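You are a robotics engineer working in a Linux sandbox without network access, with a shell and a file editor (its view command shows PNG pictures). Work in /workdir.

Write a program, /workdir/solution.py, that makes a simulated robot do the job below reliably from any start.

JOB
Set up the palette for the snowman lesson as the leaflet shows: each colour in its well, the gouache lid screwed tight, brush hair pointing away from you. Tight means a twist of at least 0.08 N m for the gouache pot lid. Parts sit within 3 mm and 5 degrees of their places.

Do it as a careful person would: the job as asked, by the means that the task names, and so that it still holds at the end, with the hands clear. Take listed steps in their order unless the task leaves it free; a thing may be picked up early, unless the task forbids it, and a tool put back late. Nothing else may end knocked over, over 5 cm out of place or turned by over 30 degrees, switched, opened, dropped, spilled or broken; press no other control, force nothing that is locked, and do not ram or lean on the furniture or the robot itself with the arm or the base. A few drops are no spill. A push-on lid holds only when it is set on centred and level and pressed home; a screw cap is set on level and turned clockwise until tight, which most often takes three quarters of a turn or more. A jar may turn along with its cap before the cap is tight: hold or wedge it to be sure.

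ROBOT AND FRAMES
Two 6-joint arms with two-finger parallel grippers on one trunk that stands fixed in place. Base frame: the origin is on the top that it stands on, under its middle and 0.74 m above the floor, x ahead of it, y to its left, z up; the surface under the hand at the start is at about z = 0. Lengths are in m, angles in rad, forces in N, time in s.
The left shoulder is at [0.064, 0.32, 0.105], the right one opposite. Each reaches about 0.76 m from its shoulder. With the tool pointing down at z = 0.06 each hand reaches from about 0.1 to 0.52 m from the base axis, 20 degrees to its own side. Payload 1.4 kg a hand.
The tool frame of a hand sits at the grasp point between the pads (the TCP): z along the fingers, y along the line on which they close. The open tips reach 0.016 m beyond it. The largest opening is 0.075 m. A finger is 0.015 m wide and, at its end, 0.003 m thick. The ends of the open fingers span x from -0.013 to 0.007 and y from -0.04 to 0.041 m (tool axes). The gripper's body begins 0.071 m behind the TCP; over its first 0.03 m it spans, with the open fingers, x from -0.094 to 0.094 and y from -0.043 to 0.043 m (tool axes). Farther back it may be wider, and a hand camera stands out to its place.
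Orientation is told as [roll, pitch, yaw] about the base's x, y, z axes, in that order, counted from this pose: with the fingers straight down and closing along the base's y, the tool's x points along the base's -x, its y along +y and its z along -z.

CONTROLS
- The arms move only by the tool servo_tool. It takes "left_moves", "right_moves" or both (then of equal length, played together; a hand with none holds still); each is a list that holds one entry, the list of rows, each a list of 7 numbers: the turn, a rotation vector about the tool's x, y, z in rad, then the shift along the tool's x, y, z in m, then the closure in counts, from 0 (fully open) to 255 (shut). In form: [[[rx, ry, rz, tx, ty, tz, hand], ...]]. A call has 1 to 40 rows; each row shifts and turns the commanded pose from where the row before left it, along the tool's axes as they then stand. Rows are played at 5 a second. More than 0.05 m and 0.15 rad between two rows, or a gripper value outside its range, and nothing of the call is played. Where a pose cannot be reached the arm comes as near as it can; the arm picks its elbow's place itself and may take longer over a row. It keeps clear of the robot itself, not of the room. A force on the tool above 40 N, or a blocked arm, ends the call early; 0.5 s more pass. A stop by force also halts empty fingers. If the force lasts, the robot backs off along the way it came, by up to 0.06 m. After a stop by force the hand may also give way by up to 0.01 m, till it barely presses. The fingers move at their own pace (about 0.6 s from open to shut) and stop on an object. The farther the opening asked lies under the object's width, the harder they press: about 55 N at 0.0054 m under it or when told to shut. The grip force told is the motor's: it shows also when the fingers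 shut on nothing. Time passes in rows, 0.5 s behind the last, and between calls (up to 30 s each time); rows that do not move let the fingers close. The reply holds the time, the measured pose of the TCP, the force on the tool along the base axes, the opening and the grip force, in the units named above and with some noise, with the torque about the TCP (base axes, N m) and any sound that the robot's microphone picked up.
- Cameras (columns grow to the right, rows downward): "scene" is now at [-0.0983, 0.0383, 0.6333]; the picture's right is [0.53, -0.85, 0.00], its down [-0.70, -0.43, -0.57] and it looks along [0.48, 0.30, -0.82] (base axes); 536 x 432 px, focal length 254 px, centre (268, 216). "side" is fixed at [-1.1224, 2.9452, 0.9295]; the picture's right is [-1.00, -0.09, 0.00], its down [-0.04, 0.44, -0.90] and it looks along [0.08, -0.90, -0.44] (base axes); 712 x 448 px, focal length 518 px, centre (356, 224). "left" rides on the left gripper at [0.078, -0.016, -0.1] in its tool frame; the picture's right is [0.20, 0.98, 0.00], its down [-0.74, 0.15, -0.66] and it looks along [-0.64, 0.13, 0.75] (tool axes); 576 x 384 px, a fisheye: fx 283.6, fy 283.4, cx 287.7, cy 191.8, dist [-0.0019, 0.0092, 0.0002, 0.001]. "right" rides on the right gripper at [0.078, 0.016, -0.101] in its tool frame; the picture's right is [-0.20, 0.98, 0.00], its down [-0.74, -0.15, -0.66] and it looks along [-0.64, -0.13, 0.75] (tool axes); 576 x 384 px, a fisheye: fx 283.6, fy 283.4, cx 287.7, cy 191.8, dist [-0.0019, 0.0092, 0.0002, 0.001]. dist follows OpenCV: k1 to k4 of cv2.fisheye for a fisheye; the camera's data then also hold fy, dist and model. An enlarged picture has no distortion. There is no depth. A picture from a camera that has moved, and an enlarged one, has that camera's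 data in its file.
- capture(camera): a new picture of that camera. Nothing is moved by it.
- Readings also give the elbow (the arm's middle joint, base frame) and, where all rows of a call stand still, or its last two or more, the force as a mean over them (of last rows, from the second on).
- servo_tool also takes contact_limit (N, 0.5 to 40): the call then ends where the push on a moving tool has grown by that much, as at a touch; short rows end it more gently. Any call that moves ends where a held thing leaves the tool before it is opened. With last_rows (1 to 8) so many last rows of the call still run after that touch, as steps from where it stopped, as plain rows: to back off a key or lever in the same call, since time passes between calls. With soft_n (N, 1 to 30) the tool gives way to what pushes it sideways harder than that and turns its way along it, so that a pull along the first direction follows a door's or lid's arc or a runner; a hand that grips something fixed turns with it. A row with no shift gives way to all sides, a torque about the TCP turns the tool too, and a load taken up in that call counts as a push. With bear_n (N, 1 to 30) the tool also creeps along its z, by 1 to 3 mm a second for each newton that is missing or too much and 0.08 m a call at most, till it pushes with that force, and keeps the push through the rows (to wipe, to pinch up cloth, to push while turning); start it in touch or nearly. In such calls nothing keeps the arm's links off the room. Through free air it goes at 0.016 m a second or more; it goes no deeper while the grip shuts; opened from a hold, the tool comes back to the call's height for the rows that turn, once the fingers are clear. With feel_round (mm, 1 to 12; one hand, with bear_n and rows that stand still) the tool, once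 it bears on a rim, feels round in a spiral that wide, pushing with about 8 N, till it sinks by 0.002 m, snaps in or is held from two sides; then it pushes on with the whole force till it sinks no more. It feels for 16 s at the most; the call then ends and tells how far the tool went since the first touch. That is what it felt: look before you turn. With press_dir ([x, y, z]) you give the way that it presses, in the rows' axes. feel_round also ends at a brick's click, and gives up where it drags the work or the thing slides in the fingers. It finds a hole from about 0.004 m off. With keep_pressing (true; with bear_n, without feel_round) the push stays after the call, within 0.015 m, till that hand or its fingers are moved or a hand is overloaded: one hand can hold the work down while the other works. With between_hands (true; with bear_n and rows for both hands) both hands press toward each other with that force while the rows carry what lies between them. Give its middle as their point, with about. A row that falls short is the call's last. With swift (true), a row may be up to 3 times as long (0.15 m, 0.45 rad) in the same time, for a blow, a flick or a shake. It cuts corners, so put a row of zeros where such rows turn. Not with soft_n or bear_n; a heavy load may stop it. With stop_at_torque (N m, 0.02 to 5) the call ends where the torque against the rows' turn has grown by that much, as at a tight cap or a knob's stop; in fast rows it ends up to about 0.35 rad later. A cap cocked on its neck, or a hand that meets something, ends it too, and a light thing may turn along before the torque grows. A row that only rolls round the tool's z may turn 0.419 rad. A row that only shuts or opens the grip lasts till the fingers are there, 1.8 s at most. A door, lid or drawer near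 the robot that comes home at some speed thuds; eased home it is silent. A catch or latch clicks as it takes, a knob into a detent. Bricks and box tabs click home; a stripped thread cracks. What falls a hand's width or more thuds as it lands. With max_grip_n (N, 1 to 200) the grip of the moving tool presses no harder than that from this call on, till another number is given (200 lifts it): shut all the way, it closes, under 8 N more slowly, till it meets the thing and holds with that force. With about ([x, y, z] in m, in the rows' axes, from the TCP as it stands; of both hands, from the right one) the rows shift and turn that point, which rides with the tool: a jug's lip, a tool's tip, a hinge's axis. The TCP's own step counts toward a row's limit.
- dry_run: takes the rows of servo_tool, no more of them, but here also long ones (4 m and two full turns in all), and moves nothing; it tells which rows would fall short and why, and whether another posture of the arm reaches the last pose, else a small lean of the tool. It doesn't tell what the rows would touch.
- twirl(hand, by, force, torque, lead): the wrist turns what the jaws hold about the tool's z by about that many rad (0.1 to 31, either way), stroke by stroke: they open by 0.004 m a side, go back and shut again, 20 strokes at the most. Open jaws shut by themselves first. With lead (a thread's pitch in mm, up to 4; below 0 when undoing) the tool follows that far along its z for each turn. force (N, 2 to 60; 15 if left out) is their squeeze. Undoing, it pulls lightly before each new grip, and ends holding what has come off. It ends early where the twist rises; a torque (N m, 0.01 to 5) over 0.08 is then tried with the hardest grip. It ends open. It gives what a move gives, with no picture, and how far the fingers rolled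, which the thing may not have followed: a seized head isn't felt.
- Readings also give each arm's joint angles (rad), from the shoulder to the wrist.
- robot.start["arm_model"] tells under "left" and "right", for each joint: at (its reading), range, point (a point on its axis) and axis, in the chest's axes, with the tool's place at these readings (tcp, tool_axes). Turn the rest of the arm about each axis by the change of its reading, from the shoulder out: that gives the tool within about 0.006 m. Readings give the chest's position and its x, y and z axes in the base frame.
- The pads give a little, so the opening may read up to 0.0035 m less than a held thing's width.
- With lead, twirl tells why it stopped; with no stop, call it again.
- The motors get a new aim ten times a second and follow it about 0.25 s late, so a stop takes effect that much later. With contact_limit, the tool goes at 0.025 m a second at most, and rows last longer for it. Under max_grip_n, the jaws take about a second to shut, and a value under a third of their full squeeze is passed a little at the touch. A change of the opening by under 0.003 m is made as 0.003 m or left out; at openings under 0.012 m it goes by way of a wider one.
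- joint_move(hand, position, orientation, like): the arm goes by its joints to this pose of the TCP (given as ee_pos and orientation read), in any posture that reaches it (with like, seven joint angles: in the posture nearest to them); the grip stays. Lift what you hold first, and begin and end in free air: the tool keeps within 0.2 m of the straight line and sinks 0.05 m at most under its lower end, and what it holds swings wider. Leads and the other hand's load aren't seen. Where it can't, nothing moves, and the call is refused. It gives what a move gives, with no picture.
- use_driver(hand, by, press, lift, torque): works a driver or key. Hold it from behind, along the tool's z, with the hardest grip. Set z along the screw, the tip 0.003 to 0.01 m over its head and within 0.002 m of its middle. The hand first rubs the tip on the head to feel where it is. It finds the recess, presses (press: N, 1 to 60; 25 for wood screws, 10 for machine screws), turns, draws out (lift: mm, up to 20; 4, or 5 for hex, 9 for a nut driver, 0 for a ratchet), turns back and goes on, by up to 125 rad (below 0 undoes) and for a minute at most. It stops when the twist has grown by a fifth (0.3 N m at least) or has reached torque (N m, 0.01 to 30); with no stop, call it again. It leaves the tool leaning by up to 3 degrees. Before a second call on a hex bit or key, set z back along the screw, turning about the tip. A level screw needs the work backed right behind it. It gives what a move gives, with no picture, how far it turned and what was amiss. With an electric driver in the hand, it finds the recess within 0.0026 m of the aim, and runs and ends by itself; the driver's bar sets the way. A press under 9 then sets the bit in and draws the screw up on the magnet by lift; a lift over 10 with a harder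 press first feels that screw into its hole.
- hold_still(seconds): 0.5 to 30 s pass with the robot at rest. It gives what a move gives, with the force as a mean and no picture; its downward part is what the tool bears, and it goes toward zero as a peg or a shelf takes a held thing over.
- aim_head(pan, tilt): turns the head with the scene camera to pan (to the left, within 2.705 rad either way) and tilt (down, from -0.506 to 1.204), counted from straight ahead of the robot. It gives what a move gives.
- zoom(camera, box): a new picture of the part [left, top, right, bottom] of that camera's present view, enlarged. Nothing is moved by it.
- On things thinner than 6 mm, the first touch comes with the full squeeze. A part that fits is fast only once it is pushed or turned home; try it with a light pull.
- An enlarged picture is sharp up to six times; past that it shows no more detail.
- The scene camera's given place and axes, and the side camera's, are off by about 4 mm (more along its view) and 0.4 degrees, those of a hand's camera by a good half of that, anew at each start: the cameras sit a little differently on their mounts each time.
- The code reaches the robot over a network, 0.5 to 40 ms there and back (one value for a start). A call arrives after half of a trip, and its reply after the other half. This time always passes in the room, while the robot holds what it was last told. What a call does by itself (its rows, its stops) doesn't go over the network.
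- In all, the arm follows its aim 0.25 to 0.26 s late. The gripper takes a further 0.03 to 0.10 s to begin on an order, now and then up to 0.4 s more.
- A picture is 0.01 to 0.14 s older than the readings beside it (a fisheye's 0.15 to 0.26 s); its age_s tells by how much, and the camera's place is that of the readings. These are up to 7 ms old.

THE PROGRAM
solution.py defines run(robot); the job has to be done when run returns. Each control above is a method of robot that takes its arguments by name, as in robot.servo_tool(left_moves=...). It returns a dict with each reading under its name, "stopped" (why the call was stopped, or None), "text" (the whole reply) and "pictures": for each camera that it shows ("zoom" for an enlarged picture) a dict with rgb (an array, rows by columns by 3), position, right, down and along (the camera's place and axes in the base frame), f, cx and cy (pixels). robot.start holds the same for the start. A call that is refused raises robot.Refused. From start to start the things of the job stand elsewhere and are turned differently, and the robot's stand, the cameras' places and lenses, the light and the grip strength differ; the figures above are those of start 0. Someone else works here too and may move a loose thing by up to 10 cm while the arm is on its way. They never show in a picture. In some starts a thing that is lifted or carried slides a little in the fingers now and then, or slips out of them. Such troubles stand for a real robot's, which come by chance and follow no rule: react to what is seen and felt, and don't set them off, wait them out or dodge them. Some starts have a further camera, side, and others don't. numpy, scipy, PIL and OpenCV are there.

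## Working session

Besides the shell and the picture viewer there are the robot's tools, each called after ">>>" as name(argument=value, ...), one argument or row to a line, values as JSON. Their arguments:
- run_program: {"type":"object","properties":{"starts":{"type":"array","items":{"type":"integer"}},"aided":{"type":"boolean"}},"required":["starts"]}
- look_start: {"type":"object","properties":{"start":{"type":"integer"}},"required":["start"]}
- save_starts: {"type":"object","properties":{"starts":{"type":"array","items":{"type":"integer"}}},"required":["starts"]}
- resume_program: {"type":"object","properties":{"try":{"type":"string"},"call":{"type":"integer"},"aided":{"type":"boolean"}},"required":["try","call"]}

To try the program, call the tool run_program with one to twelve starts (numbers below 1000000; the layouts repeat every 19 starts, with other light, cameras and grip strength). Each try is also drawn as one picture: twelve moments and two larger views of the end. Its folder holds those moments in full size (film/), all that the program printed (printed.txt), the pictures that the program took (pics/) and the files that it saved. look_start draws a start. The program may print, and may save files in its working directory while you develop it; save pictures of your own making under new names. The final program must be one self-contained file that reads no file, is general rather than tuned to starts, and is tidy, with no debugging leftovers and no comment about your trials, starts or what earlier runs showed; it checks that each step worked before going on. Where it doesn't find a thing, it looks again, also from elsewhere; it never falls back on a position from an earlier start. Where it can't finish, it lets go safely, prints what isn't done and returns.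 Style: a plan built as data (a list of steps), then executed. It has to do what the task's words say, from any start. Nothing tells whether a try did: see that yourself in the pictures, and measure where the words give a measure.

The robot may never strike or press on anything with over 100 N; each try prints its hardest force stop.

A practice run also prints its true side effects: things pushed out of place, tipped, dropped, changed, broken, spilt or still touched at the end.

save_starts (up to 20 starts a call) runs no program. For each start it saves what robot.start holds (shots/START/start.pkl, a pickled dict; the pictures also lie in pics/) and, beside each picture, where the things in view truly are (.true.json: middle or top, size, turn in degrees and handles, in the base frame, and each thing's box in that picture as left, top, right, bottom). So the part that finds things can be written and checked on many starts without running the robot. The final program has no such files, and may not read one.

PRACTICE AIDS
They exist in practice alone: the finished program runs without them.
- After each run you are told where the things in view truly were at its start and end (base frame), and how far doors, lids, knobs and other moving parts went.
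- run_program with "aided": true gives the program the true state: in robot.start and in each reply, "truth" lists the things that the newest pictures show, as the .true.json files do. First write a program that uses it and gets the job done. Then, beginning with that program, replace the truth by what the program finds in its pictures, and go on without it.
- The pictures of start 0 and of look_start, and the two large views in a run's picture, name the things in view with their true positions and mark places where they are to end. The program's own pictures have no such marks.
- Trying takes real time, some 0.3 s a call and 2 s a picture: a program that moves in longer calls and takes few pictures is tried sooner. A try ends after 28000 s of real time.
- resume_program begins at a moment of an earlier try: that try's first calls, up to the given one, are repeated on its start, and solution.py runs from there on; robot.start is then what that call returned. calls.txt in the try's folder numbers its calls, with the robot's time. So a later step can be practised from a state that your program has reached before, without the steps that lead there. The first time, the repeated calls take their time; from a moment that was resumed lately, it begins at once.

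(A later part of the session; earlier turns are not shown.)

```bash
cd /workdir; wc -l src/*.py; cat src/h_grasps.py
```

```text
   104 src/a_geometry.py
   247 src/b_vision.py
   184 src/c_shapes.py
   309 src/d_arm.py
   150 src/e_desk.py
   258 src/f_finding.py
    75 src/g_motion.py
   306 src/h_grasps.py
   648 src/i_job.py
  2281 total
# ------------------------------------------------------------- grasp planning

PAD = 0.008
CARRY = 0.055
STAGING_COST = 0.8
ROCKING = 20 * DEG
SKEWS = [turned(skew) for skew in DEG * grid((-12, 0, 12), (0,), (-36, -24, -12, 0, 12, 24, 36)) if skew.any()]
AWKWARD = 2.4
Access = namedtuple("Access", "cost frame tool opening askew")
Transfer = namedtuple("Transfer", "cost arm grip pick put home")
Nudge = namedtuple("Nudge", "cost arm over start shift")


def grips_of(kind, shift=NOWHERE):
    """Tool poses in the thing's frame: each way to close on it, at each lean about that line."""
    count = {0: 12, np.pi / 2: 4}.get(kind.period, 2)
    grips = []
    for yaw, lean in grid(np.arange(count) * 2 * np.pi / count, np.arange(-180, 180, 10) * DEG):
        turn = rot(yaw * Z) @ rot(-lean * Y) @ FINGERS_DOWN
        point = kind.pinch + 0.007 * (np.cos(lean) + abs(np.sin(lean)) - 1) * Z
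        if abs(lean) > 45 * DEG:
            point = kind.pinch + (kind.height / 2 - kind.pinch[2]) * (1 - 0.6 * np.cos(lean)) * Z - 0.002 * turn[:, 2]
        grips.append(pose(point + rot(yaw * Z) @ shift - PAD * turn[:, 2], turn))
    return grips


def spare_shifts(kind):
    """By how much a grip may lie off its best place when there is no room for it there."""
    if not kind.period:
        return [3 * MM * Z]
    if is_long(kind):
        return [2.5 * MM * Z] + [2.5 * MM * Z + side * 0.02 * X for side in (1, -1)]
    return [shift * MM * X for shift in (-11, -6, 6, 11)]


def hover_of(tool, thing, frame):
    """The pose, back along the fingers, from which the hand looks at the thing."""
    level = max(CARRY + 0.007, apply(frame, thing.skin)[:, 2].max() + 0.012) + 0.016
    return tool @ pose(-np.clip((level - tool[2, 3]) / -tool[2, 2], 0.03, 0.065) * Z)


def lifted_of(tool, thing, frame):
    """The pose in which the thing is carried off, or brought in."""
    height = max(CARRY - apply(frame, thing.skin)[:, 2].min(), 0.03)
    return pose(height * (Z - 0.6 * tool[:3, 2] * [1, 1, 0])) @ tool


def slant_cost(tool):
    slant = np.arccos(np.clip(-tool[2, 2], -1, 1))
    return 0.5 * slant + 2 * slant ** 2 if slant < 52 * DEG else np.inf


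def limit_cost(arm, postures):
    slack = np.abs(np.array(postures)[..., None] - arm.chain.limits).min()
    return 0.4 * max(0, 1 - slack / 0.25)


def repeat_cost(thing, tool):
    return sum(2.5 / (1 + (shift / 0.015) ** 4 + (turn / (20 * DEG)) ** 2)
               for shift, turn in (gap(tool, other) for other in thing.missed))


def alike(kind, frame):
    """The poses that do as well as this one for a square or a round thing."""
    count = {0: 12, np.pi / 2: 4}.get(kind.period, 1)
    return [frame @ turned(k * 2 * np.pi / count * Z) for k in range(count)]


def settled(desk, kind, frame):
    """The pose that a thing takes when it is let go in this one: on the face that is nearest to level."""
    up = max((sign * axis for axis in frame[:3, :3].T for sign in (1, -1)), key=lambda axis: axis[2])
    turn = rot(unit(np.cross(up, Z)) * np.arccos(min(up[2], 1))) @ frame[:3, :3]
    return resting(desk, kind, middle_of(kind, frame), turn)


def access(arm, obstacles, thing, frame, grip, gaps, skew=None):
    """How well the arm gets at the thing in this pose with this grip, its pads one of these gaps off; or None.

    With a skew the pads come askew to the thing and straighten it as they close. Each vain grip makes those like
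    it dearer."""
    tool, width, cost = frame @ grip, thing.kind.width, 0.0
    if skew is not None:
        tool = tool @ pose(PAD * Z) @ skew @ pose(-PAD * Z)
        across = apply(inv(tool) @ frame, thing.skin)[:, 1]
        tool = tool @ pose((across.min() + across.max()) / 2 * Y + 0.4 * width * abs(skew[2, 1]) * Z)
        width = np.ptp(across)
        cost = 0.4 + 2 * norm(rotvec(skew))
    cost += slant_cost(tool)
    if cost == np.inf or width + 2 * min(gaps) > WIDEST:
        return None
    hover, postures = hover_of(tool, thing, frame), []
    for step in (tool, between(tool, hover, 0.35), hover, lifted_of(tool, thing, frame)):
        postures.append(arm.solve(step))
        if postures[-1] is None:
            return None
    room, opening = max((min(side, *(room_at(arm, joints, width + 2 * side, obstacles) + 1 * MM
                                     for joints in postures[:2])), width + 2 * side) for side in gaps)
    least = (2 - 0.7 * min(thing.approaches, 3)) * MM
    if room < least or min(room_at(arm, joints, opening, obstacles) for joints in postures[2:]) < least:
        return None
    cost += limit_cost(arm, postures) + repeat_cost(thing, tool)
    cost += max(0, 1 - room / min(max(gaps), 5 * MM)) + max(0, 1 - room / (2 * MM))
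    return Access(cost, frame, tool, min(opening, WIDEST), skew is not None)


def nudge_start(thing, turn, shift):
    """The pose, low behind the thing, from which the shut fingers, turned so, push it along this shift."""
    tool = pose(thing.middle * [1, 1, 0] + (thing.hull[:, 2].min() + 0.013) * Z - 0.01 * turn[:, 2], turn)
    fingers = apply(tool, np.concatenate([finger_points(0, side)[:56] for side in (1, -1)]))
    backs = -np.arange(0.09, 0.015, -0.003)[:, None] * unit(shift)
    gaps = Obstacles(thing.solids()).distances((fingers + backs[:, None]).reshape(-1, 3)).min(0).reshape(len(backs), -1)
    return pose(backs[max(np.argmax(gaps.min(1) < 9 * MM) - 1, 0)]) @ tool


def cheapest(options):
    return min(filter(None, options), key=lambda option: option.cost, default=None)


class Planner:
    """Works out by which arm and grip, and by way of which resting place, a thing gets home."""
    PICK_GAPS, PUT_GAPS = (3.5 * MM, 8 * MM), (2.5 * MM,)

    def __init__(self, desk, thing, ignored=()):
        self.desk, self.thing = desk, thing
        self.grips = grips_of(thing.kind)
        self.keys = list(itertools.product(desk.arms, range(len(self.grips))))
        self.obstacles = {arm: desk.obstacles(arm, thing, *ignored, other_arm=False) for arm in desk.arms}
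        self.homes = alike(thing.kind, desk.palette @ thing.home)

    def accesses(self, keys, frames, gaps, skews=(None,)):
        """The best access, over these poses and skews, for each arm and grip."""
        found = {(arm, index): cheapest(access(arm, self.obstacles[arm], self.thing, frame, self.grips[index], gaps, skew)
                                        for frame in frames for skew in skews) for arm, index in keys}
        return {key: value for key, value in found.items() if value}

    def picks(self, cramped):
        """In a cramped place, grips that are askew or off the middle count as well."""
        kind = self.thing.kind
        skews = [None] + SKEWS * (cramped and not is_long(kind) and not has_fallen(self.thing.frame))
        picks = self.accesses(self.keys, [self.thing.frame], self.PICK_GAPS, skews)
        for shift in spare_shifts(kind) * cramped:
            first = len(self.grips)
            self.grips += grips_of(kind, shift)
            spare = self.accesses(itertools.product(self.desk.arms, range(first, len(self.grips))), [self.thing.frame],
                                  self.PICK_GAPS)
            picks.update({key: pick._replace(cost=pick.cost + 0.3 + 60 * norm(shift)) for key, pick in spare.items()})
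        return picks

    def seats(self, keys):
        """A screw lid has to be held square to the wrist's axis, with room left for a stroke."""
        if self.thing.kind is not LID:
            return self.accesses(keys, self.homes, self.PUT_GAPS)
        seats = {}
        for arm, index in keys:
            grip = self.grips[index]
            homes = [home for home in self.homes if grip[2, 2] < -np.cos(6 * DEG)
                     and all(arm.solve(home @ grip @ turned(turn * Z)) is not None for turn in (1.5, 3.0))]
            seats.update(self.accesses([(arm, index)], homes, self.PUT_GAPS))
        return seats

    def join(self, picks, puts, home):
        return cheapest(Transfer(picks[key].cost + puts[key].cost * (2 if home else 0.3), key[0], self.grips[key[1]],
                                 picks[key], puts[key], home) for key in picks if key in puts)

    def spots(self, turns):
        """Free, level resting poses, those first that both hands get at well."""
        desk, kind = self.desk, self.thing.kind
        obstacles = self.obstacles[desk.arms[0]]
        points = apply(desk.origin, grid(np.arange(-0.24, 0.15, 0.03), np.arange(-0.42, 0.43, 0.03), (0,)))
        reaches = np.array([norm((points - arm.chain.base)[:, :2], axis=1) for arm in desk.arms])
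        for point in points[np.argsort(np.abs(reaches - 0.33).max(0))]:
            frames = []
            for turn in turns if all(norm((point - spot)[:2]) > 0.06 for spot in desk.blocked) else ():
                frame = resting(desk, kind, point, turn)
                skin = apply(frame, self.thing.skin)
                grounds = {desk.ground(spot) for spot in skin + 0.008 * unit(skin - middle_of(kind, frame))}
                if len(grounds) > 1 or PALETTE_TOP in grounds or obstacles.distances(skin)[2:].min() < 0.02:
                    continue
                frames.append(frame)
            if frames:
                yield frames

    def staged(self, picks, tilt):
        """The best first transfer of those that set the thing down at this tilt for a second one."""
        kind, best = self.thing.kind, None
        yaws = np.arange(0, 2 * np.pi if tilt or is_long(kind) else kind.period, 30 * DEG)
        turns = [rot(yaw * Z) @ rot(tilt * X) for yaw in (yaws if len(yaws) else [0])]
        costs = {key: pick.cost + 0.3 * min(slant_cost(frame @ self.grips[key[1]]) for frame in alike(kind, turned(tilt * X)))
                 for key, pick in picks.items()}
        picks = {key: picks[key] for key in sorted(costs, key=costs.get)[:14] if costs[key] < np.inf}
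        seats = dict(sorted(self.seats(self.keys).items(), key=lambda item: item[1].cost)[:16])
        for number, frames in enumerate(self.spots(turns) if picks else ()):
            for frame in frames:
                first = self.join(picks, self.accesses(picks, alike(kind, frame), self.PUT_GAPS), False)
                second = first and self.onward(settled(self.desk, kind, frame), seats)
                if second:
                    best = cheapest([best, first._replace(cost=first.cost + second.cost + STAGING_COST + 3 * tilt)])
            if number > 30 or best and number > 1:
                break
        return best

    def onward(self, frame, seats):
        """How the thing would go on from a resting pose: home, or else on to its feet."""
        if tilt_of(frame) < 5 * DEG:
            return self.join(self.accesses(seats, [frame], self.PICK_GAPS), seats, True)
        picks = self.accesses(self.keys, [frame], self.PICK_GAPS)
        upright = [resting(self.desk, self.thing.kind, frame[:3, 3], rot(yaw * Z) @ rot(ROCKING * X))
                   for yaw in np.arange(0, 360, 60) * DEG]
        return self.join(picks, self.accesses(picks, [each for pose_ in upright for each in alike(self.thing.kind, pose_)],
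                                              self.PUT_GAPS), False)

    def renewed(self, transfer):
        """The same transfer for the thing's newest pose, if it is still about as good."""
        for skews in [[None]] + [SKEWS] * (not has_fallen(self.thing.frame)):
            pick = cheapest(access(transfer.arm, self.obstacles[transfer.arm], self.thing, self.thing.frame,
                                   transfer.grip, self.PICK_GAPS, skew) for skew in skews)
            if pick and pick.cost < transfer.pick.cost + 0.5:
                return transfer._replace(pick=pick)
        return None

    def best_of(self, picks, homeward):
        direct = self.join(picks, self.seats(picks), True) if homeward else None
        if not picks or direct and direct.cost < cheapest(picks.values()).cost + STAGING_COST + 0.6:
            return direct
        tilts = [0] + [ROCKING] * has_fallen(self.thing.frame)
        return cheapest([direct] + [self.staged(picks, tilt) for tilt in tilts])

    def next_transfer(self, homeward, holder=None):
        """The best next transfer; with a holder, one that goes on from its present grip."""
        if holder is None:
            picks = self.picks(False)
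        else:
            self.grips.append(inv(holder.hold))
            picks = {(holder, len(self.grips) - 1): Access(0.0, self.thing.frame, holder.tool, holder.opening, False)}
        best = self.best_of(picks, homeward)
        if holder is None and (best is None or best.pick.cost > 1.5):
            picks = self.picks(True)
            best = cheapest([best, self.best_of(picks, homeward)])
        if is_long(self.thing.kind):
            return best
        return best or self.staged(picks, ROCKING) or self.staged(picks, np.pi / 2 + ROCKING)

    def slides(self):
        """The shifts by which the thing can slide over its ground, each with the cost of a grip at its end."""
        desk, thing = self.desk, self.thing
        obstacles, ground = self.obstacles[desk.arms[0]], desk.ground(thing.middle)
        sides = apply(raised(thing.frame, ground + 3 * MM - thing.hull[:, 2].min()), thing.skin)
        needed = min(obstacles.clearance(sides), 2.5 * MM) - 1.5 * MM
        for heading in np.arange(0, 360, 20) * DEG:
            for length in np.arange(0.01, 0.085, 0.01):
                shift = length * rot(heading * Z) @ X
                if (obstacles.clearance(sides + shift) < needed or not desk.covers(thing.middle + shift, -0.05)
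                        or desk.ground(thing.middle + shift + 0.02 * unit(shift)) != ground):
                    break
                if round(100 * length) in (4, 6, 8):
                    picks = self.accesses(self.keys, [pose(shift) @ thing.frame], self.PICK_GAPS)
                    cost = min([AWKWARD] + [pick.cost for pick in picks.values()])
                    yield cost + 6 * length, shift + 0.012 * unit(shift)
                    if cost < 1:
                        break

    def nudge_by(self, arm, start, shift):
        """How well this arm's shut fingers push the thing by the shift from this start; or None."""
        over, postures, room = raised(start, CARRY), [], np.inf
        for step in (start, pose(shift / 2) @ start, pose(shift) @ start, over):
            postures.append(arm.solve(step))
            room = -1 if postures[-1] is None else min(room, room_at(arm, postures[-1], 0, self.obstacles[arm]))
            if room < 1 * MM:
                return None
        cost = 0.3 * slant_cost(start) + limit_cost(arm, postures) + repeat_cost(self.thing, start)
        return Nudge(cost + 3 * max(0, 1 - room / (6 * MM)), arm, over, start, shift)

    def next_nudge(self):
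        """The best push that gets a small thing out of a cramped place, or None."""
        thing, options = self.thing, []
        if is_long(thing.kind) or self.desk.ground(thing.middle) == PALETTE_TOP or any(
                pick.cost < 1.5 for pick in self.picks(False).values()):
            return None
        leans = range(-36, 37, 18)
        for cost, shift in self.slides():
            for spin, roll, pitch in DEG * grid(range(0, 360, 30), leans, leans):
                turn = rot((np.arctan2(shift[1], shift[0]) + spin) * Z) @ rot(pitch * Y) @ rot(roll * X) @ FINGERS_DOWN
                start = nudge_start(thing, turn, shift)
                nudges = filter(None, (self.nudge_by(arm, start, shift) for arm in self.desk.arms))
                options += [nudge._replace(cost=nudge.cost + cost) for nudge in nudges]
        return cheapest(options)


def lying_on(desk, thing):
    """The loose things that lean on this one."""
    lifted = apply(raised(thing.frame, 0.012), grid(*(np.linspace(-half, half, 5) for half in thing.kind.half),
                                                    (0, thing.kind.height)))
    return [other for other in desk.lying(thing) if not other.placed and other.middle[2] > thing.middle[2] + 4 * MM
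            and tilt_of(other.frame) > 30 * DEG and Obstacles(other.solids()).clearance(lifted) < 1 * MM]


def hindrance(desk, thing):
    """A loose neighbour without which a hand would get at the thing, or None."""
    near = [other for other in desk.lying(thing) if not other.placed and norm(other.middle - thing.middle) < 0.13]
    near.sort(key=lambda other: norm(other.middle - thing.middle))
    for others in [[other] for other in near[:4]] + [near[:3]] * (len(near) > 1):
        if Planner(desk, thing, others).picks(False):
            return next((other for other in others if Planner(desk, other).picks(True)), None)
    return None
```

```bash
cd /workdir; cat src/i_job.py | sed -n 1,340p
```

```text
# -------------------------------------------------------------------- the job

def parts():
    """The leaflet: each part with its colour, in percent of the palette's white, and its place."""
    colours = {"leaf green": (34, 72, 17), "lemon": (110, 102, 10), "orange": (110, 54, 14), "ochre": (89, 71, 32),
               "turquoise": (19, 72, 75), "cobalt": (21, 36, 90), "violet": (48, 24, 74), "grey": (59, 62, 66),
               "sienna": (48, 28, 19), "red": (99, 19, 17), "rose": (108, 51, 78), "black": (23, 22, 22)}
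    floor = -WELL_DEPTH
    return [Thing(name + " pan", PAN, colour, (*well, floor)) for (name, colour), well in zip(colours.items(), PAN_WELLS)] + [
        Thing("mixing dish", DISH, (37, 48, 74), (*DISH_WELL, floor), -np.pi / 2),
        Thing("gouache pot", POT, (115, 118, 120), (*POT_WELL, floor)),
        Thing("dipper", DIPPER, (32, 33, 34), (*DIPPER_WELL, floor)),
        Thing("lid", LID, (33, 34, 36), (*POT_WELL, floor + 0.04), entry=0.006, sink=0.0045),
        Thing("wash brush", WASH_BRUSH, (22, 51, 51), (0, CRADLES[0], 0.0155), entry=POST_TOP - 0.0155),
        Thing("round brush", ROUND_BRUSH, (61, 19, 18), (0.0009, CRADLES[1], 0.0146), entry=POST_TOP - 0.0146)]


GRIP_FORCE, TOUCH_FORCE = 20, 8
LID_TORQUE, THREAD_PITCH, STROKE = 0.15, 0.003, 3.8
ATTEMPTS = 20
SPIRAL = [pose(radius * rot(turn * Z) @ X) for radius, turn in np.linspace((0.8 * MM, 0), (2.2 * MM, 4 * np.pi), 17)]
PARKED = [(heading, 0.24, 0.16, 0.2) for heading in (1.3, 0.9, 0.5, 0.2, 0.0)]
SWUNG_BACK, SWUNG_IN = [(2.3, 0.45, 0.17, 0.55)], [(-0.5, 0.42, 0.17, 0.5)]
SURVEY_POSTURES = [(SWUNG_BACK, SWUNG_BACK), (SWUNG_IN, SWUNG_BACK), (SWUNG_BACK, SWUNG_IN)]
SCOUTING = grid(np.arange(-1.6, 2.1, 0.6), (0.2,)).tolist() + grid(np.arange(1.4, -1.1, -0.4), (0.37,)).tolist()
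SURVEY_TILES = grid((-0.23, 0.05), (-0.4, -0.19, 0.02, 0.23, 0.44), (0,))


class Job:
    def __init__(self, robot):
        self.robot = robot
        self.arms = [Arm(robot, side) for side in ("left", "right")]
        self.things = {thing.name: thing for thing in parts()}
        self.desk = self.head = self.head_error = self.white = None
        self.desk_doubted = self.lid_tight = False

    # ---- moving about

    def travel(self, arm, tool):
        goal = arm.solve(tool, 0.005)
        path = None if goal is None else way_to(self.desk, arm, goal)
        if path is None:
            raise Trouble("the %s arm has no free way" % arm.side)
        arm.travel(path)

    def has_room(self, arm, tool):
        joints = arm.solve(tool)
        return joints is not None and room_at(arm, joints, WIDEST, self.desk.obstacles(arm)) > 0.015

    def take_posture(self, arm, postures):
        """Takes the first of these postures to which there is a free way."""
        for posture in postures:
            tool = polar(arm, *posture)
            if gap(arm.tool, tool)[0] < 0.03:
                return
            path = self.has_room(arm, tool) and way_to(self.desk, arm, arm.solve(tool))
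            if path:
                return arm.travel(path)

    def back_off(self, arm):
        """Gets a hand out from between things; it keeps only what it has a known hold on."""
        if arm.load is not None and arm.opening < arm.load.kind.width - 6 * MM:
            arm.load.frame, arm.load = None, None
        if arm.load is None and arm.closure == 255 and arm.opening > 3 * MM:
            arm.open_to(arm.opening + 6 * MM)
            arm.play(arm.still(1))
        tool = arm.tool
        way = Z if arm.load else -tool[:3, 2]
        for height in (0.1, 0.085, 0.07):
            path = arm.straight(pose((height - tool[2, 3]) / max(way[2], 0.6) * way) @ tool)
            if tool[2, 3] < height - 0.01 and path is not None:
                arm.follow(path, 0.4)
                return

    def employ(self, arm):
        for other in self.arms:
            if other is not arm:
                self.take_posture(other, PARKED)
        if len(arm.sightings) < 3:
            self.calibrate(arm)

    # ---- the head's camera

    def orient(self):
        """Finds the palette and turns the head to it."""
        view = View(self.robot.start["pictures"]["scene"])
        for pan in (None, 0.5, -0.5, 0.0):
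            if pan is not None:
                self.robot.aim_head(pan=pan, tilt=0.95)
                view = View(self.robot.capture(camera="scene")["pictures"]["scene"])
            fit = best_fit([find_palette(view, [pose(point, rot(yaw * Z)) for yaw in np.arange(-9, 10, 3) * DEG], 0.07)
                            for point in grid((0.27, 0.4), np.arange(-0.5, 0.51, 0.125), (PALETTE_TOP,))], np.eye(4))
            if fit.score > 0.7:
                break
        else:
            raise Trouble("the palette is not to be seen")
        palette = pose(view.on_level(view.project(fit.frame[:3, 3]), PALETTE_TOP), rot(yaw_of(fit.frame) * Z))
        self.desk = Desk(palette, list(self.things.values()), self.arms)
        sight = apply(palette, (-0.08, 0.05, 0)) - view.frame[:3, 3] * [1, 0, 1]
        self.robot.aim_head(pan=float(np.arctan2(sight[1], sight[0])), tilt=float(np.arctan2(-sight[2], norm(sight[:2]))))
        self.head = View(self.robot.capture(camera="scene")["pictures"]["scene"])
        return True

    def head_view(self, point, radius):
        box = self.head.box(point, radius, self.head.size[0] / self.head.size[1])
        view = View(self.robot.zoom(camera="scene", box=box)["pictures"]["zoom"])
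        if self.head_error is not None:
            view.frame = self.head_error @ view.frame
        view.white = self.white
        self.desk.hide_robot(view)
        return view

    def check_palette(self):
        """The first time this ties the head's camera to the palette; later it follows a palette that has moved."""
        desk = self.desk
        view = self.head_view(desk.palette[:3, 3], 0.24)
        guesses = [desk.palette @ turned(yaw * Z) for yaw in np.arange(-10, 11, 2) * DEG]
        fit = find_palette(view.without(desk.hulls(view)), guesses, 0.1)
        if fit.score < 0.6:
            raise Trouble("the palette is not to be seen")
        if self.head_error is None:
            self.head_error, self.white = desk.palette @ inv(fit.frame), white_of(view, fit.frame)
            return
        seen = pose(view.on_level(view.project(fit.frame[:3, 3]), PALETTE_TOP), rot(yaw_of(fit.frame) * Z))
        shift, turn = gap(seen, desk.palette)
        if shift > 2 * MM or turn > 0.6 * DEG:
            for thing in desk.things:
                if thing.placed:
                    thing.frame = seen @ inv(desk.palette) @ thing.frame
            desk.palette = seen

    def sweep_for(self, views, tilts, wanted):
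        samples = {id(thing.kind): thing for thing in wanted if tilts in [LEVEL, TIPPED] + falls_of(thing.kind)}
        return [sighting for thing in samples.values() for sighting in sweep(self.desk, views, thing, tilts)]

    def survey(self, wanted, thorough=True):
        """Looks over the desk with the head's camera, the arms out of its way, till these things are clearly seen."""
        rounds, sightings, unseen = [], [], wanted
        for postures in SURVEY_POSTURES if thorough else SURVEY_POSTURES[:1]:
            if not unseen:
                return
            for arm, posture in sorted(zip(self.arms, postures), key=lambda pair: pair[1] is SWUNG_IN):
                self.take_posture(arm, posture + PARKED)
            self.check_palette()
            rounds.append([self.head_view(point, 0.19) for point in apply(self.desk.origin, SURVEY_TILES)])
            for tilts in (LEVEL, TIPPED):
                sightings += self.sweep_for(rounds[-1], tilts, unseen)
                unseen = set(wanted) - set(claim(self.desk, sightings))
        for views in rounds * thorough:
            sightings += self.sweep_for(views, FALLEN, unseen) + self.sweep_for(views, INVERTED, unseen)
            unseen = set(wanted) - set(claim(self.desk, sightings))

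    def look_round(self):
        self.survey(self.desk.things)
        return True

    def find(self, thing):
        """Looks for a thing with the head's camera, and then from close by with the hands'."""
        self.survey([thing])
        for arm, (heading, radius) in itertools.product(self.arms, SCOUTING):
            if thing.frame is not None and not (thing.doubtful and len(thing.refuted) > 1):
                return
            tool = polar(arm, heading, radius, 0.16, 0.25)
            if self.desk.covers(tool[:3, 3], 0.05) and self.has_room(arm, tool):
                self.employ(arm)
                self.travel(arm, tool)
                view = arm.look()
                views = [view.without(self.desk.hulls(view))]
                claim(self.desk, [sighting for tilts in (LEVEL, TIPPED, FALLEN, INVERTED)
                                  for sighting in self.sweep_for(views, tilts, [thing])])
        if thing.frame is None:
            thing.refuted.clear()
            raise Trouble("the %s is nowhere to be seen" % thing.name, ATTEMPTS // 2)

    # ---- the hands' cameras

    def calibrate(self, arm):
        """Learns the errors of an arm's readings from views of its fingers and of the palette."""
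        arm.open_to(WIDEST)
        fingers_found = False
        for spin, height, lean, aside in ((0, 0.14, 0.15, 0), (0.7, 0.11, 0.0, 0.06), (-0.7, 0.12, 0.35, -0.06),
                                          (0.3, 0.13, 0.3, 0), (-0.3, 0.13, 0.1, 0)):
            sight = (apply(self.desk.palette, (-0.02, aside, 0)) - arm.chain.base) * [1, 1, 0]
            far = np.clip((norm(sight) - 0.4) / 0.2, 0, 1)
            turn = rot((np.arctan2(sight[1], sight[0]) + spin * (1 - 0.4 * far)) * Z)
            offset = sight - 0.06 * turn @ X
            offset *= np.clip(norm(offset), 0.22, 0.4) / norm(offset)
            self.travel(arm, pose(arm.chain.base + offset + height * Z, turn @ rot(-(lean + 0.2 * far) * Y) @ FINGERS_DOWN))
            fingers_found = fingers_found or arm.find_fingers()
            if fingers_found:
                view = arm.look()
                fit = self.palette_in([view], arm, True)
                if fit.score > 0.6:
                    arm.white = white_of(view, fit.frame) if arm.white is None else arm.white
                    arm.learn(inv(arm.tool) @ fit.frame, fit.covariance, self.desk.palette)
            if len(arm.sightings) >= 3:
                return
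        raise Trouble("the %s hand's camera does not make out its fingers and the palette" % arm.side)

    def palette_in(self, views, arm, afar=False, guess=None):
        """Fits the palette in pictures from this hand, the widest first."""
        desk = self.desk
        views = [view.without(desk.hulls(view)) for view in views]
        guess = desk.palette if guess is None else guess
        if afar:
            guesses = [guess @ turned(yaw * Z) for yaw in np.arange(-9, 10, 1.5) * DEG]
            if not arm.sightings:
                guesses = [arm.tool @ inv(tool) @ guess for tool in arm.possible_tools()]
            guess = find_palette(views[0], guesses, 0.03).frame
        spread = np.repeat([3 * MM, 1 * DEG], 3) * (3 if afar else 1)
        fit = refine(views[:1], palette_edges, guess, guess, spread, (8, 5, 3))
        return refine(views, palette_edges, fit.frame, guess, spread, (5, 3, 2, 2))

    def examine(self, arm, thing):
        """Takes a close look at a loose thing and its neighbours."""
        desk, kind, before = self.desk, thing.kind, thing.frame
        view = arm.look(thing.middle, 0.065 + kind.half[0])
        clear = view.without(desk.hulls(view, thing))
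        guesses = [raised(before, height) @ turned(yaw * Z) for yaw in np.arange(-6, 7, 3) * DEG for height in (-0.004, 0.004)]
        fit = best_fit([] if is_brush(kind) else [pinpoint(clear, kind.edges, guesses, 0.025, CLOSE_UP)], before)
        fit = close_fit(desk, clear, kind, thing.middle, fit)
        middle, colour = middle_of(kind, fit.frame), colour_of(view, kind, fit.frame)
        likelier = [other for other in desk.things if other.kind is kind and not other.placed and not has_fallen(fit.frame)
                    and mismatch(other, colour) < mismatch(thing, colour) - 0.5]
        if fit.score < 0.5 or fit.seen < 0.3 or likelier or any(
                norm(other.middle - middle) < 0.012 for other in desk.lying(thing)):
            thing.refute()
            raise Trouble("the %s is not where it was seen" % thing.name)
        thing.frame, thing.doubtful = aligned(kind, fit.frame, before), False
        shift = thing.middle - middle_of(kind, before)
        for other in desk.lying(thing):
            if not other.placed and not is_brush(other.kind) and norm(other.middle - thing.middle) < 0.085:
                fit = pinpoint(view, other.kind.edges, [pose(share * shift) @ other.frame for share in (0, 1)], 0.012, CLOSE_UP)
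                if fit.score > LIKELY and fit.seen > 0.5:
                    other.frame = fit.frame

    def inspect_load(self, arm):
        """Measures how the thing sits in the fingers; gives the picture."""
        thing = arm.load
        kind, guess = thing.kind, arm.tool @ arm.hold
        view = arm.look(middle_of(kind, guess), 0.045 + 0.8 * kind.half[0])
        fit = fit_in_hand(view, thing, guess, arm.tool @ pose(PAD * Z))
        if fit.score < 0.45:
            raise Trouble("the %s is not to be seen in the fingers" % thing.name)
        thing.frame = aligned(kind, fit.frame, guess)
        arm.hold = inv(arm.tool) @ thing.frame
        return view

    # ---- picking and putting

    def nudge(self, thing):
        """Pushes a thing out of a cramped place with the shut fingers; tells whether there was a way to."""
        nudge = None if thing.doubtful else Planner(self.desk, thing).next_nudge()
        if nudge is None:
            return False
        arm, end = nudge.arm, pose(nudge.shift) @ nudge.start
        self.employ(arm)
        thing.missed.append(nudge.start)
        arm.open_to(0)
        self.travel(arm, nudge.over)
        if arm.slide(nudge.start, speed=0.15, contact_limit=TOUCH_FORCE) and gap(arm.tool, nudge.start)[0] > 5 * MM:
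            raise Trouble("the fingers did not get behind the %s" % thing.name)
        arm.slide(end, speed=0.1, contact_limit=TOUCH_FORCE)
        way = unit(nudge.shift)
        thing.frame = pose(max((arm.tool - nudge.start)[:3, 3] @ way - 9 * MM, 0) * way) @ thing.frame
        arm.slide(pose(-6 * MM * way) @ arm.tool, pose(CARRY * Z - 6 * MM * way) @ arm.tool)
        self.survey([thing], False)
        return True

    def approach(self, thing, transfer, homeward):
        """Brings a hand over the thing; gives the transfer that holds up to a close look."""
        thing.approaches += 1
        for _ in range(3):
            if transfer is None:
                break
            arm = transfer.arm
            self.employ(arm)
            arm.open_to(WIDEST)
            thing.missed.append(transfer.pick.tool)
            self.travel(arm, hover_of(transfer.pick.tool, thing, thing.frame))
            thing.missed.pop()
            if gap(thing.frame, self.desk.palette @ thing.home)[0] < 0.015 and self.confirm(arm, thing):
                break
            self.examine(arm, thing)
            planner = Planner(self.desk, thing)
            transfer = planner.renewed(transfer) or planner.next_transfer(homeward)
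            if transfer and transfer.arm is arm:
                shift, turn = gap(arm.tool, hover_of(transfer.pick.tool, thing, thing.frame))
                if shift < 0.02 and turn < 25 * DEG:
                    return transfer
        return None

    def pick(self, thing, transfer):
        arm, tool = transfer.arm, transfer.pick.tool
        thing.missed.append(tool)
        self.grasp(arm, thing, tool, transfer.pick.opening)
        miss = apply(inv(arm.tool), tool[:3, 3]) * [1, 0, 1]
        arm.load, arm.hold, arm.mishaps = thing, pose(miss) @ inv(transfer.grip), 0
        arm.slide(raised(arm.tool, 0.01), lifted_of(tool, thing, thing.frame))
        self.check_grip(arm)
        thing.missed.pop()
        thing.approaches = 0

    def grasp(self, arm, thing, tool, opening):
        hover = hover_of(tool, thing, thing.frame)
        arm.open_to(opening)
        if not (arm.slide(hover) or arm.slide(between(tool, hover, 0.5), speed=0.4)):
            arm.slide(tool, speed=0.12, contact_limit=TOUCH_FORCE)
        if gap(arm.tool, tool)[0] > 3.5 * MM:
            raise Trouble("the fingers met something on the way to the %s" % thing.name)
        arm.open_to(0)
        arm.play(arm.still(2), max_grip_n=GRIP_FORCE)
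        if not -5 * MM < arm.opening - thing.kind.width < 0.3 * thing.kind.width:
            raise Trouble("the fingers did not close on the %s" % thing.name)

    def check_grip(self, arm):
        if arm.opening < arm.load.kind.width - 6 * MM:
            raise Trouble("the %s has slipped out of the fingers" % arm.load.name)

    def release(self, arm):
        """Opens a little and draws the fingers back."""
        thing, tool = arm.load, arm.tool
        thing.frame = tool @ arm.hold
        arm.open_to(max(arm.opening, thing.kind.width) + 2 * Planner.PUT_GAPS[0])
        arm.play(arm.still(1))
        arm.load = None
        hover = hover_of(tool, thing, thing.frame)
        arm.slide(between(tool, hover, 0.45), speed=0.4)
        arm.open_to(WIDEST)
        arm.slide(hover)

    def carry(self, arm, frame):
        """Brings the load over this pose and looks whether it can still be set down there; gives the picture."""
        thing, hold = arm.load, arm.hold
        self.travel(arm, lifted_of(frame @ inv(hold), thing, frame))
        self.check_grip(arm)
        view = self.inspect_load(arm)
        self.check_hold(arm, hold, frame)
        return view
```

```bash
cd /workdir; cat src/i_job.py | sed -n 340,650p
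```

```text
    def check_hold(self, arm, hold, frame):
        thing = arm.load
        shift, turn = gap(hold, arm.hold)
        if (shift > 5 * MM or turn > 6 * DEG) and not access(arm, self.desk.obstacles(arm), thing, frame, inv(arm.hold),
                                                             Planner.PUT_GAPS):
            raise Trouble("the %s has shifted in the fingers" % thing.name)

    def rest(self, arm, frame):
        """Sets the load down at a resting place."""
        thing = arm.load
        self.carry(arm, frame)
        tool = frame @ inv(arm.hold)
        arm.slide(raised(tool, 0.035))
        arm.slide(raised(tool, 0.007), speed=0.12, contact_limit=TOUCH_FORCE)
        arm.slide(raised(tool, -0.008), speed=0.04, contact_limit=5)
        self.check_grip(arm)
        if arm.tool[2, 3] > tool[2, 3] + 0.011:
            self.desk.blocked.append(frame[:3, 3])
            raise Trouble("something lies where the %s was to rest" % thing.name)
        self.release(arm)
        thing.frame = settled(self.desk, thing.kind, thing.frame)

    def unload(self, arm):
        """Sets the load down on a free spot however it is held, or else right under the hand."""
        thing, hold = arm.load, arm.hold
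        turns = [rot(yaw * Z) @ (arm.tool @ hold)[:3, :3] for yaw in np.arange(0, 360, 30) * DEG]
        for frame in itertools.chain.from_iterable(Planner(self.desk, thing).spots(turns)):
            over = raised(frame @ inv(hold), 0.04)
            if self.has_room(arm, over) and arm.straight(raised(over, -0.05), start=over):
                with contextlib.suppress(Trouble):
                    self.travel(arm, over)
                break
        drop = apply(arm.tool @ hold, thing.skin)[:, 2].min() + 0.005
        arm.slide(raised(arm.tool, -drop), speed=0.08, contact_limit=TOUCH_FORCE)
        self.release(arm)
        thing.frame = settled(self.desk, thing.kind, thing.frame)

    def line_up(self, arm, home):
        """Carries the load to its place; gives the palette's pose as this hand sees it."""
        desk = self.desk
        close = self.carry(arm, desk.palette @ home)
        views = [arm.look(), close]
        fit = self.palette_in(views, arm)
        if fit.score < 0.6:
            fit = self.palette_in(views, arm, True)
        if fit.score < 0.6 or gap(fit.frame, desk.palette)[0] > 0.012:
            self.desk_doubted = True
            raise Trouble("the palette is not where it was seen")
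        seen = inv(arm.tool) @ fit.frame
        arm.learn(seen, fit.covariance, desk.palette)
        return arm.tool @ seen

    def take_aim(self, arm, palette, home, height):
        """Holds the load at this height over its place till it is seen to be steady; gives the palette's pose."""
        desk, thing = self.desk, arm.load
        for _ in range(4):
            hold = arm.hold
            arm.slide(raised(palette @ home, height) @ inv(hold), speed=0.2)
            self.check_grip(arm)
            view = self.inspect_load(arm)
            palette = refine([view.without(desk.hulls(view))], palette_edges, palette, palette,
                             np.repeat([1 * MM, 0.15 * DEG], 3), (8, 5, 3, 2, 2)).frame
            self.check_hold(arm, hold, palette @ home)
            if norm(apply(hold, thing.skin) - apply(arm.hold, thing.skin), axis=1).max() < 2 * MM:
                break
        return palette

    def insert(self, arm, home):
        """Lowers the load into its place. Where it catches on the rim, it is circled under a light push."""
        def over(height):
            return raised(palette @ home, height) @ inv(arm.hold)

        def goes_down():
            arm.slide(over(-1.2 * MM), speed=0.06, contact_limit=TOUCH_FORCE)
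            self.check_grip(arm)
            return arm.tool[2, 3] < over(2.8 * MM)[2, 3]

        palette, entry = self.line_up(arm, home), arm.load.entry
        arm.slide(over(entry + 0.016))
        for _ in range(4):
            palette = self.take_aim(arm, palette, home, entry + 0.006)
            arm.slide(over(entry + 0.003), speed=0.1)
            if goes_down():
                return
            pushing = over(arm.tool[2, 3] - over(1.2 * MM)[2, 3])
            arm.slide(*(offset @ pushing for offset in SPIRAL), pushing, speed=0.03)
            if goes_down():
                return
            arm.slide(over(entry + 0.011), speed=0.2)
        self.desk_doubted = True
        raise Trouble("the %s does not go into its place" % arm.load.name)

    def confirm(self, arm, thing):
        """Looks from the hand whether the thing sits in its place."""
        desk, kind = self.desk, thing.kind
        view = arm.look(thing.middle, 0.06 + kind.half[0])
        view.frame = desk.palette @ inv(self.palette_in([view], arm).frame) @ view.frame
        view = view.without(desk.hulls(view, thing))
        home = aligned(kind, desk.palette @ thing.home, thing.frame)
        fit = fit_in_place(view, thing, home)
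        if fit.score < LIKELY or not (is_brush(kind) or fit.score > SEATED and is_home(thing, fit.frame, home)):
            fit = close_fit(desk, view, kind, thing.middle, fit)
        thing.placed = fit.score > 0.45 and is_home(thing, fit.frame, home)
        if fit.score > 0.45:
            thing.frame = fit.frame
        return thing.placed

    # ---- the lid

    def turn_lid(self, arm, angle):
        """Turns the lid along its thread, clockwise if above zero, as far as the wrist goes.

        Gives how far it went, and whether the twist stopped it."""
        tool, first = arm.tool, arm.joints[5]
        centre, path = pose((tool @ arm.hold)[:3, 3]), []
        for count, turn in enumerate(np.sign(angle) * np.arange(0.03, abs(angle), 0.095)):
            sunk = min(0.5 * count, 1) * MM + THREAD_PITCH * turn / (2 * np.pi)
            joints = arm.solve(raised(centre @ turned(-turn * Z) @ inv(centre) @ tool, -sunk))
            if joints is None:
                break
            path.append(joints)
        reason = arm.play(arm.rows(path), stop_at_torque=LID_TORQUE * (1 if angle > 0 else 4))
        return abs(arm.joints[5] - first), reason is not None

    def stroke(self, lid):
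        """Grips the lid on the pot and turns it once; tells whether it has come to a firm stop."""
        planner = Planner(self.desk, lid)
        seats = planner.seats(planner.keys)
        if not seats:
            raise Trouble("no hand can turn the lid")
        (arm, index), seat = min(seats.items(), key=lambda item: item[1].cost)
        self.employ(arm)
        arm.open_to(WIDEST)
        self.travel(arm, hover_of(seat.tool, lid, lid.frame))
        if not self.confirm(arm, lid):
            raise Trouble("the lid does not sit on the pot")
        grip = planner.grips[index]
        self.grasp(arm, lid, pose(lid.frame[:3, 3], seat.frame[:3, :3]) @ grip, lid.kind.width + 0.012)
        arm.load, arm.hold = lid, inv(grip)
        try:
            firm = self.turn_lid(arm, STROKE)[1]
            if firm:
                slack, firm = self.turn_lid(arm, 1.0)
                firm = firm and slack < 0.5
        finally:
            self.release(arm)
        if not self.confirm(arm, lid):
            raise Trouble("the lid does not sit on the pot")
        return firm

    # ---- the steps; each tells whether it is done

    def place(self, name):
        thing = self.things[name]
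        if thing.kind is LID and not self.things["gouache pot"].placed:
            raise Trouble("the gouache pot is not in its well")
        if not thing.placed:
            self.advance(thing)
        return thing.placed

    def tighten(self, name):
        """Turns the lid till it stops firmly with its thread used up."""
        lid = self.things[name]
        if self.place(name) and not self.lid_tight:
            firm = self.stroke(lid)
            sunk = (self.desk.palette @ lid.home)[2, 3] - lid.frame[2, 3]
            self.lid_tight = firm and sunk > lid.sink - 1.5 * MM
        return self.lid_tight

    def fetch(self, thing, homeward):
        """Picks the thing up and gives the transfer so begun; or else makes room for that."""
        desk = self.desk
        if thing.frame is None:
            self.find(thing)
        for other in lying_on(desk, thing):
            return self.advance(other, False)
        transfer = Planner(desk, thing).next_transfer(homeward)
        if transfer and transfer.pick.cost > AWKWARD and self.nudge(thing):
            return None
        transfer = self.approach(thing, transfer, homeward)
        if thing.placed:
            return None
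        if transfer:
            self.pick(thing, transfer)
            return transfer
        other = hindrance(desk, thing) if homeward else None
        if other is not None:
            self.advance(other, False)
        elif not self.nudge(thing):
            if thing.doubtful:
                thing.refute()
            thing.doubtful = self.desk_doubted = True
            raise Trouble("no hand gets at the %s" % thing.name)
        return None

    def advance(self, thing, homeward=True):
        """Makes one transfer: home if the grip allows it, else to a resting place."""
        desk = self.desk
        transfer = None if any(arm.load is thing for arm in self.arms) else self.fetch(thing, homeward)
        arm = next((arm for arm in self.arms if arm.load is thing), None)
        if arm is None:
            return None
        if transfer is None or transfer.pick.askew or arm.opening > thing.kind.width + 1 * MM:
            self.inspect_load(arm)
            transfer = Planner(desk, thing).next_transfer(homeward, arm)
            if transfer is None:
                return self.unload(arm)
        if not transfer.home:
            return self.rest(arm, transfer.put.frame)
        self.insert(arm, inv(desk.palette) @ transfer.put.frame)
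        try:
            if thing.kind is LID:
                self.turn_lid(arm, STROKE)
        finally:
            self.release(arm)
        if not self.confirm(arm, thing):
            raise Trouble("the %s does not sit in its place" % thing.name)

    def clear_hands(self):
        for arm in self.arms:
            self.back_off(arm)
            if arm.load is not None:
                self.unload(arm)
        for arm in self.arms:
            self.take_posture(arm, PARKED)

    def review(self):
        """Looks at the palette with the head's camera; what is not seen in its place counts as undone."""
        desk = self.desk
        for arm in self.arms:
            self.take_posture(arm, SWUNG_BACK + PARKED)
        self.check_palette()
        views = [self.head_view(apply(desk.palette, (0, side, 0.01)), 0.125) for side in (0.095, -0.095)]
        for thing in desk.things:
            if thing.placed and not (thing.kind is POT and self.things["lid"].placed):
                view = views[int(thing.home[1, 3] < 0)]
                home = desk.palette @ thing.home
                fit = fit_in_place(view.without(desk.hulls(view, thing)), thing, home)
                thing.placed = (fit.score > 0.5 and is_home(thing, fit.frame, home, 1.5)
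                                and mismatch(thing, colour_of(view, thing.kind, fit.frame)) < 1.2)
        return True

    def recover(self, troubles):
        """Frees the hands after a trouble, and looks over the desk anew if the troubles go on."""
        for arm in self.arms:
            self.back_off(arm)
            arm.mishaps += 1
            if arm.load is not None and arm.mishaps > 2:
                self.unload(arm)
        if self.desk is not None and (self.desk_doubted or troubles % 3 == 0):
            self.desk_doubted = False
            self.survey([thing for thing in self.desk.lying() if not thing.placed], False)
            self.check_palette()

    def carry_out(self, step):
        """Works at a step till it is done or the attempts are used up."""
        attempts, troubles, pending = 0, 0, False
        while attempts < ATTEMPTS:
            try:
                if pending:
                    pending = False
                    self.recover(troubles)
                for arm in self.arms:
                    if arm.load is not None and (arm.load.name,) != step.arguments:
                        self.advance(arm.load, False)
                if step.action(self, *step.arguments):
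                    return True
                attempts += 1
            except (Trouble, self.robot.Refused) as trouble:
                print("%s: %s" % (step.words, trouble))
                attempts, troubles, pending = attempts + getattr(trouble, "attempts", 1), troubles + 1, True
        with contextlib.suppress(Trouble, self.robot.Refused):
            self.recover(1)
        return False


# ------------------------------------------------------------------- the plan

Step = namedtuple("Step", "words action arguments")


def make_plan():
    """The leaflet's steps in its order."""
    plan = []
    for thing in parts():
        plan.append(Step("put the %s in its place" % thing.name, Job.place, (thing.name,)))
        if thing.kind is LID:
            plan.append(Step("screw the lid tight", Job.tighten, (thing.name,)))
    return plan


PREPARATION = [Step("find the palette", Job.orient, ()), Step("look over the desk", Job.look_round, ())]
REVIEW = Step("look over the palette", Job.review, ())


def run(robot):
    job, plan = Job(robot), make_plan()
    undone = plan
    if all(job.carry_out(step) for step in PREPARATION):
        for step in plan + [REVIEW]:
            job.carry_out(step)
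        undone = [step for step in plan if not job.carry_out(step)]
        with contextlib.suppress(Trouble, robot.Refused):
            job.clear_hands()
    for step in undone:
        print("Not done:", step.words)
    if not undone:
        print("The palette is set up.")
```

```bash
cd /workdir; grep -E "TROUBLE|STOPPED|UNLOAD|NOT CONF|REVIEW|FAILED|CRASH|nudge|CHECKPOINT" runs/028_start102/trace.txt | cut -c1-170 | tail -42; cat runs/028_start102/printed.txt | cut -c1-150 | tail -30
```

```text
[326 540s 975] nudged to (168.5 348.3 2.6 | -0.1 0.0 -3.2)
[330 550s 985] TROUBLE in grasp : the fingers met something on the way to the rose pan
[351 582s 1038] CHECKPOINT put the rose pan in its place
[370 610s 1080] CHECKPOINT put the black pan in its place
[389 638s 1127] CHECKPOINT put the mixing dish in its place
[391 643s 1134] TROUBLE in examine : the gouache pot is not where it was seen
[435 704s 1243] CHECKPOINT put the gouache pot in its place
[455 732s 1284] CHECKPOINT put the dipper in its place
[476 772s 1346] CHECKPOINT put the lid in its place
[494 817s 1414]    STOPPED stopped in row 30 (left hand): the torque grew by the amount asked; the commanded pose is now the measured one
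[495 818s 1416]    STOPPED stopped in row 3 (left hand): the torque grew by the amount asked; the commanded pose is now the measured one
[499 822s 1420] CHECKPOINT screw the lid tight
[499 822s 1426] nudge wash brush None
[518 855s 1464] CHECKPOINT put the wash brush in its place
[554 910s 1541] CHECKPOINT put the round brush in its place
[558 915s 1551] CHECKPOINT look over the palette
[560 922s 1560] NOT CONFIRMED leaf green pan 0.68 (-1.9 6.3 2.7 | -1.7 1.5 -0.5) 
[578 944s 1597] NOT CONFIRMED leaf green pan 0.74 (-1.6 6.5 2.2 | -1.3 1.2 0.4) 
[578 944s 1597] TROUBLE in advance : the leaf green pan does not sit in its place
[581 947s 1603] NOT CONFIRMED leaf green pan 0.75 (-1.3 6.9 1.7 | -1.4 0.9 0.5) 
[599 967s 1639] NOT CONFIRMED leaf green pan 0.61 (-4.7 -1.1 14.4 | -6.5 -16.5 -4.0) 
[599 967s 1639] TROUBLE in advance : the leaf green pan does not sit in its place
[604 973s 1649] NOT CONFIRMED leaf green pan 0.73 (-4.2 -0.8 13.4 | -6.6 -17.0 -1.8) 
[609 984s 1671] NOT CONFIRMED lemon pan 0.74 (-2.1 3.0 2.8 | -1.9 1.1 -0.8) 
[612 989s 1680] NOT CONFIRMED lemon pan 0.69 (-0.7 7.0 4.1 | 2.6 -0.3 0.3) 
[628 1017s 1718] NOT CONFIRMED leaf green pan 0.60 (2.0 0.8 10.0 | -0.1 0.6 1.4) 
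[631 1022s 1724] NOT CONFIRMED leaf green pan 0.72 (-17.8 2.7 25.5 | 0.4 89.6 1.0) 
[640 1037s 1745] NOT CONFIRMED leaf green pan 0.67 (0.6 4.0 2.2 | -0.6 -1.8 0.7) 
[643 1042s 1753] NOT CONFIRMED leaf green pan 0.69 (-1.0 4.0 1.3 | -2.4 1.4 0.6) 
[661 1061s 1783] NOT CONFIRMED leaf green pan 0.74 (-1.5 1.8 2.0 | -2.3 1.4 -0.7) 
[661 1061s 1783] TROUBLE in advance : the leaf green pan does not sit in its place
[677 1089s 1826] CHECKPOINT put the leaf green pan in its place
[696 1118s 1861] CHECKPOINT put the lemon pan in its place
[702 1131s 1875] TROUBLE in grasp : the fingers did not close on the orange pan
[705 1135s 1881] NOT CONFIRMED orange pan 0.59 (-2.8 -0.5 13.1 | 0.4 -8.2 -0.3) 
[712 1149s 1897] TROUBLE in grasp : the fingers did not close on the orange pan
[732 1177s 1939] CHECKPOINT put the orange pan in its place
[734 1182s 1945] CHECKPOINT put the sienna pan in its place
[736 1186s 1950] CHECKPOINT put the red pan in its place
[738 1190s 1957] CHECKPOINT put the dipper in its place
[740 1193s 1961] CHECKPOINT put the lid in its place
[742 1198s 1968] CHECKPOINT put the wash brush in its place
The palette is set up.
```

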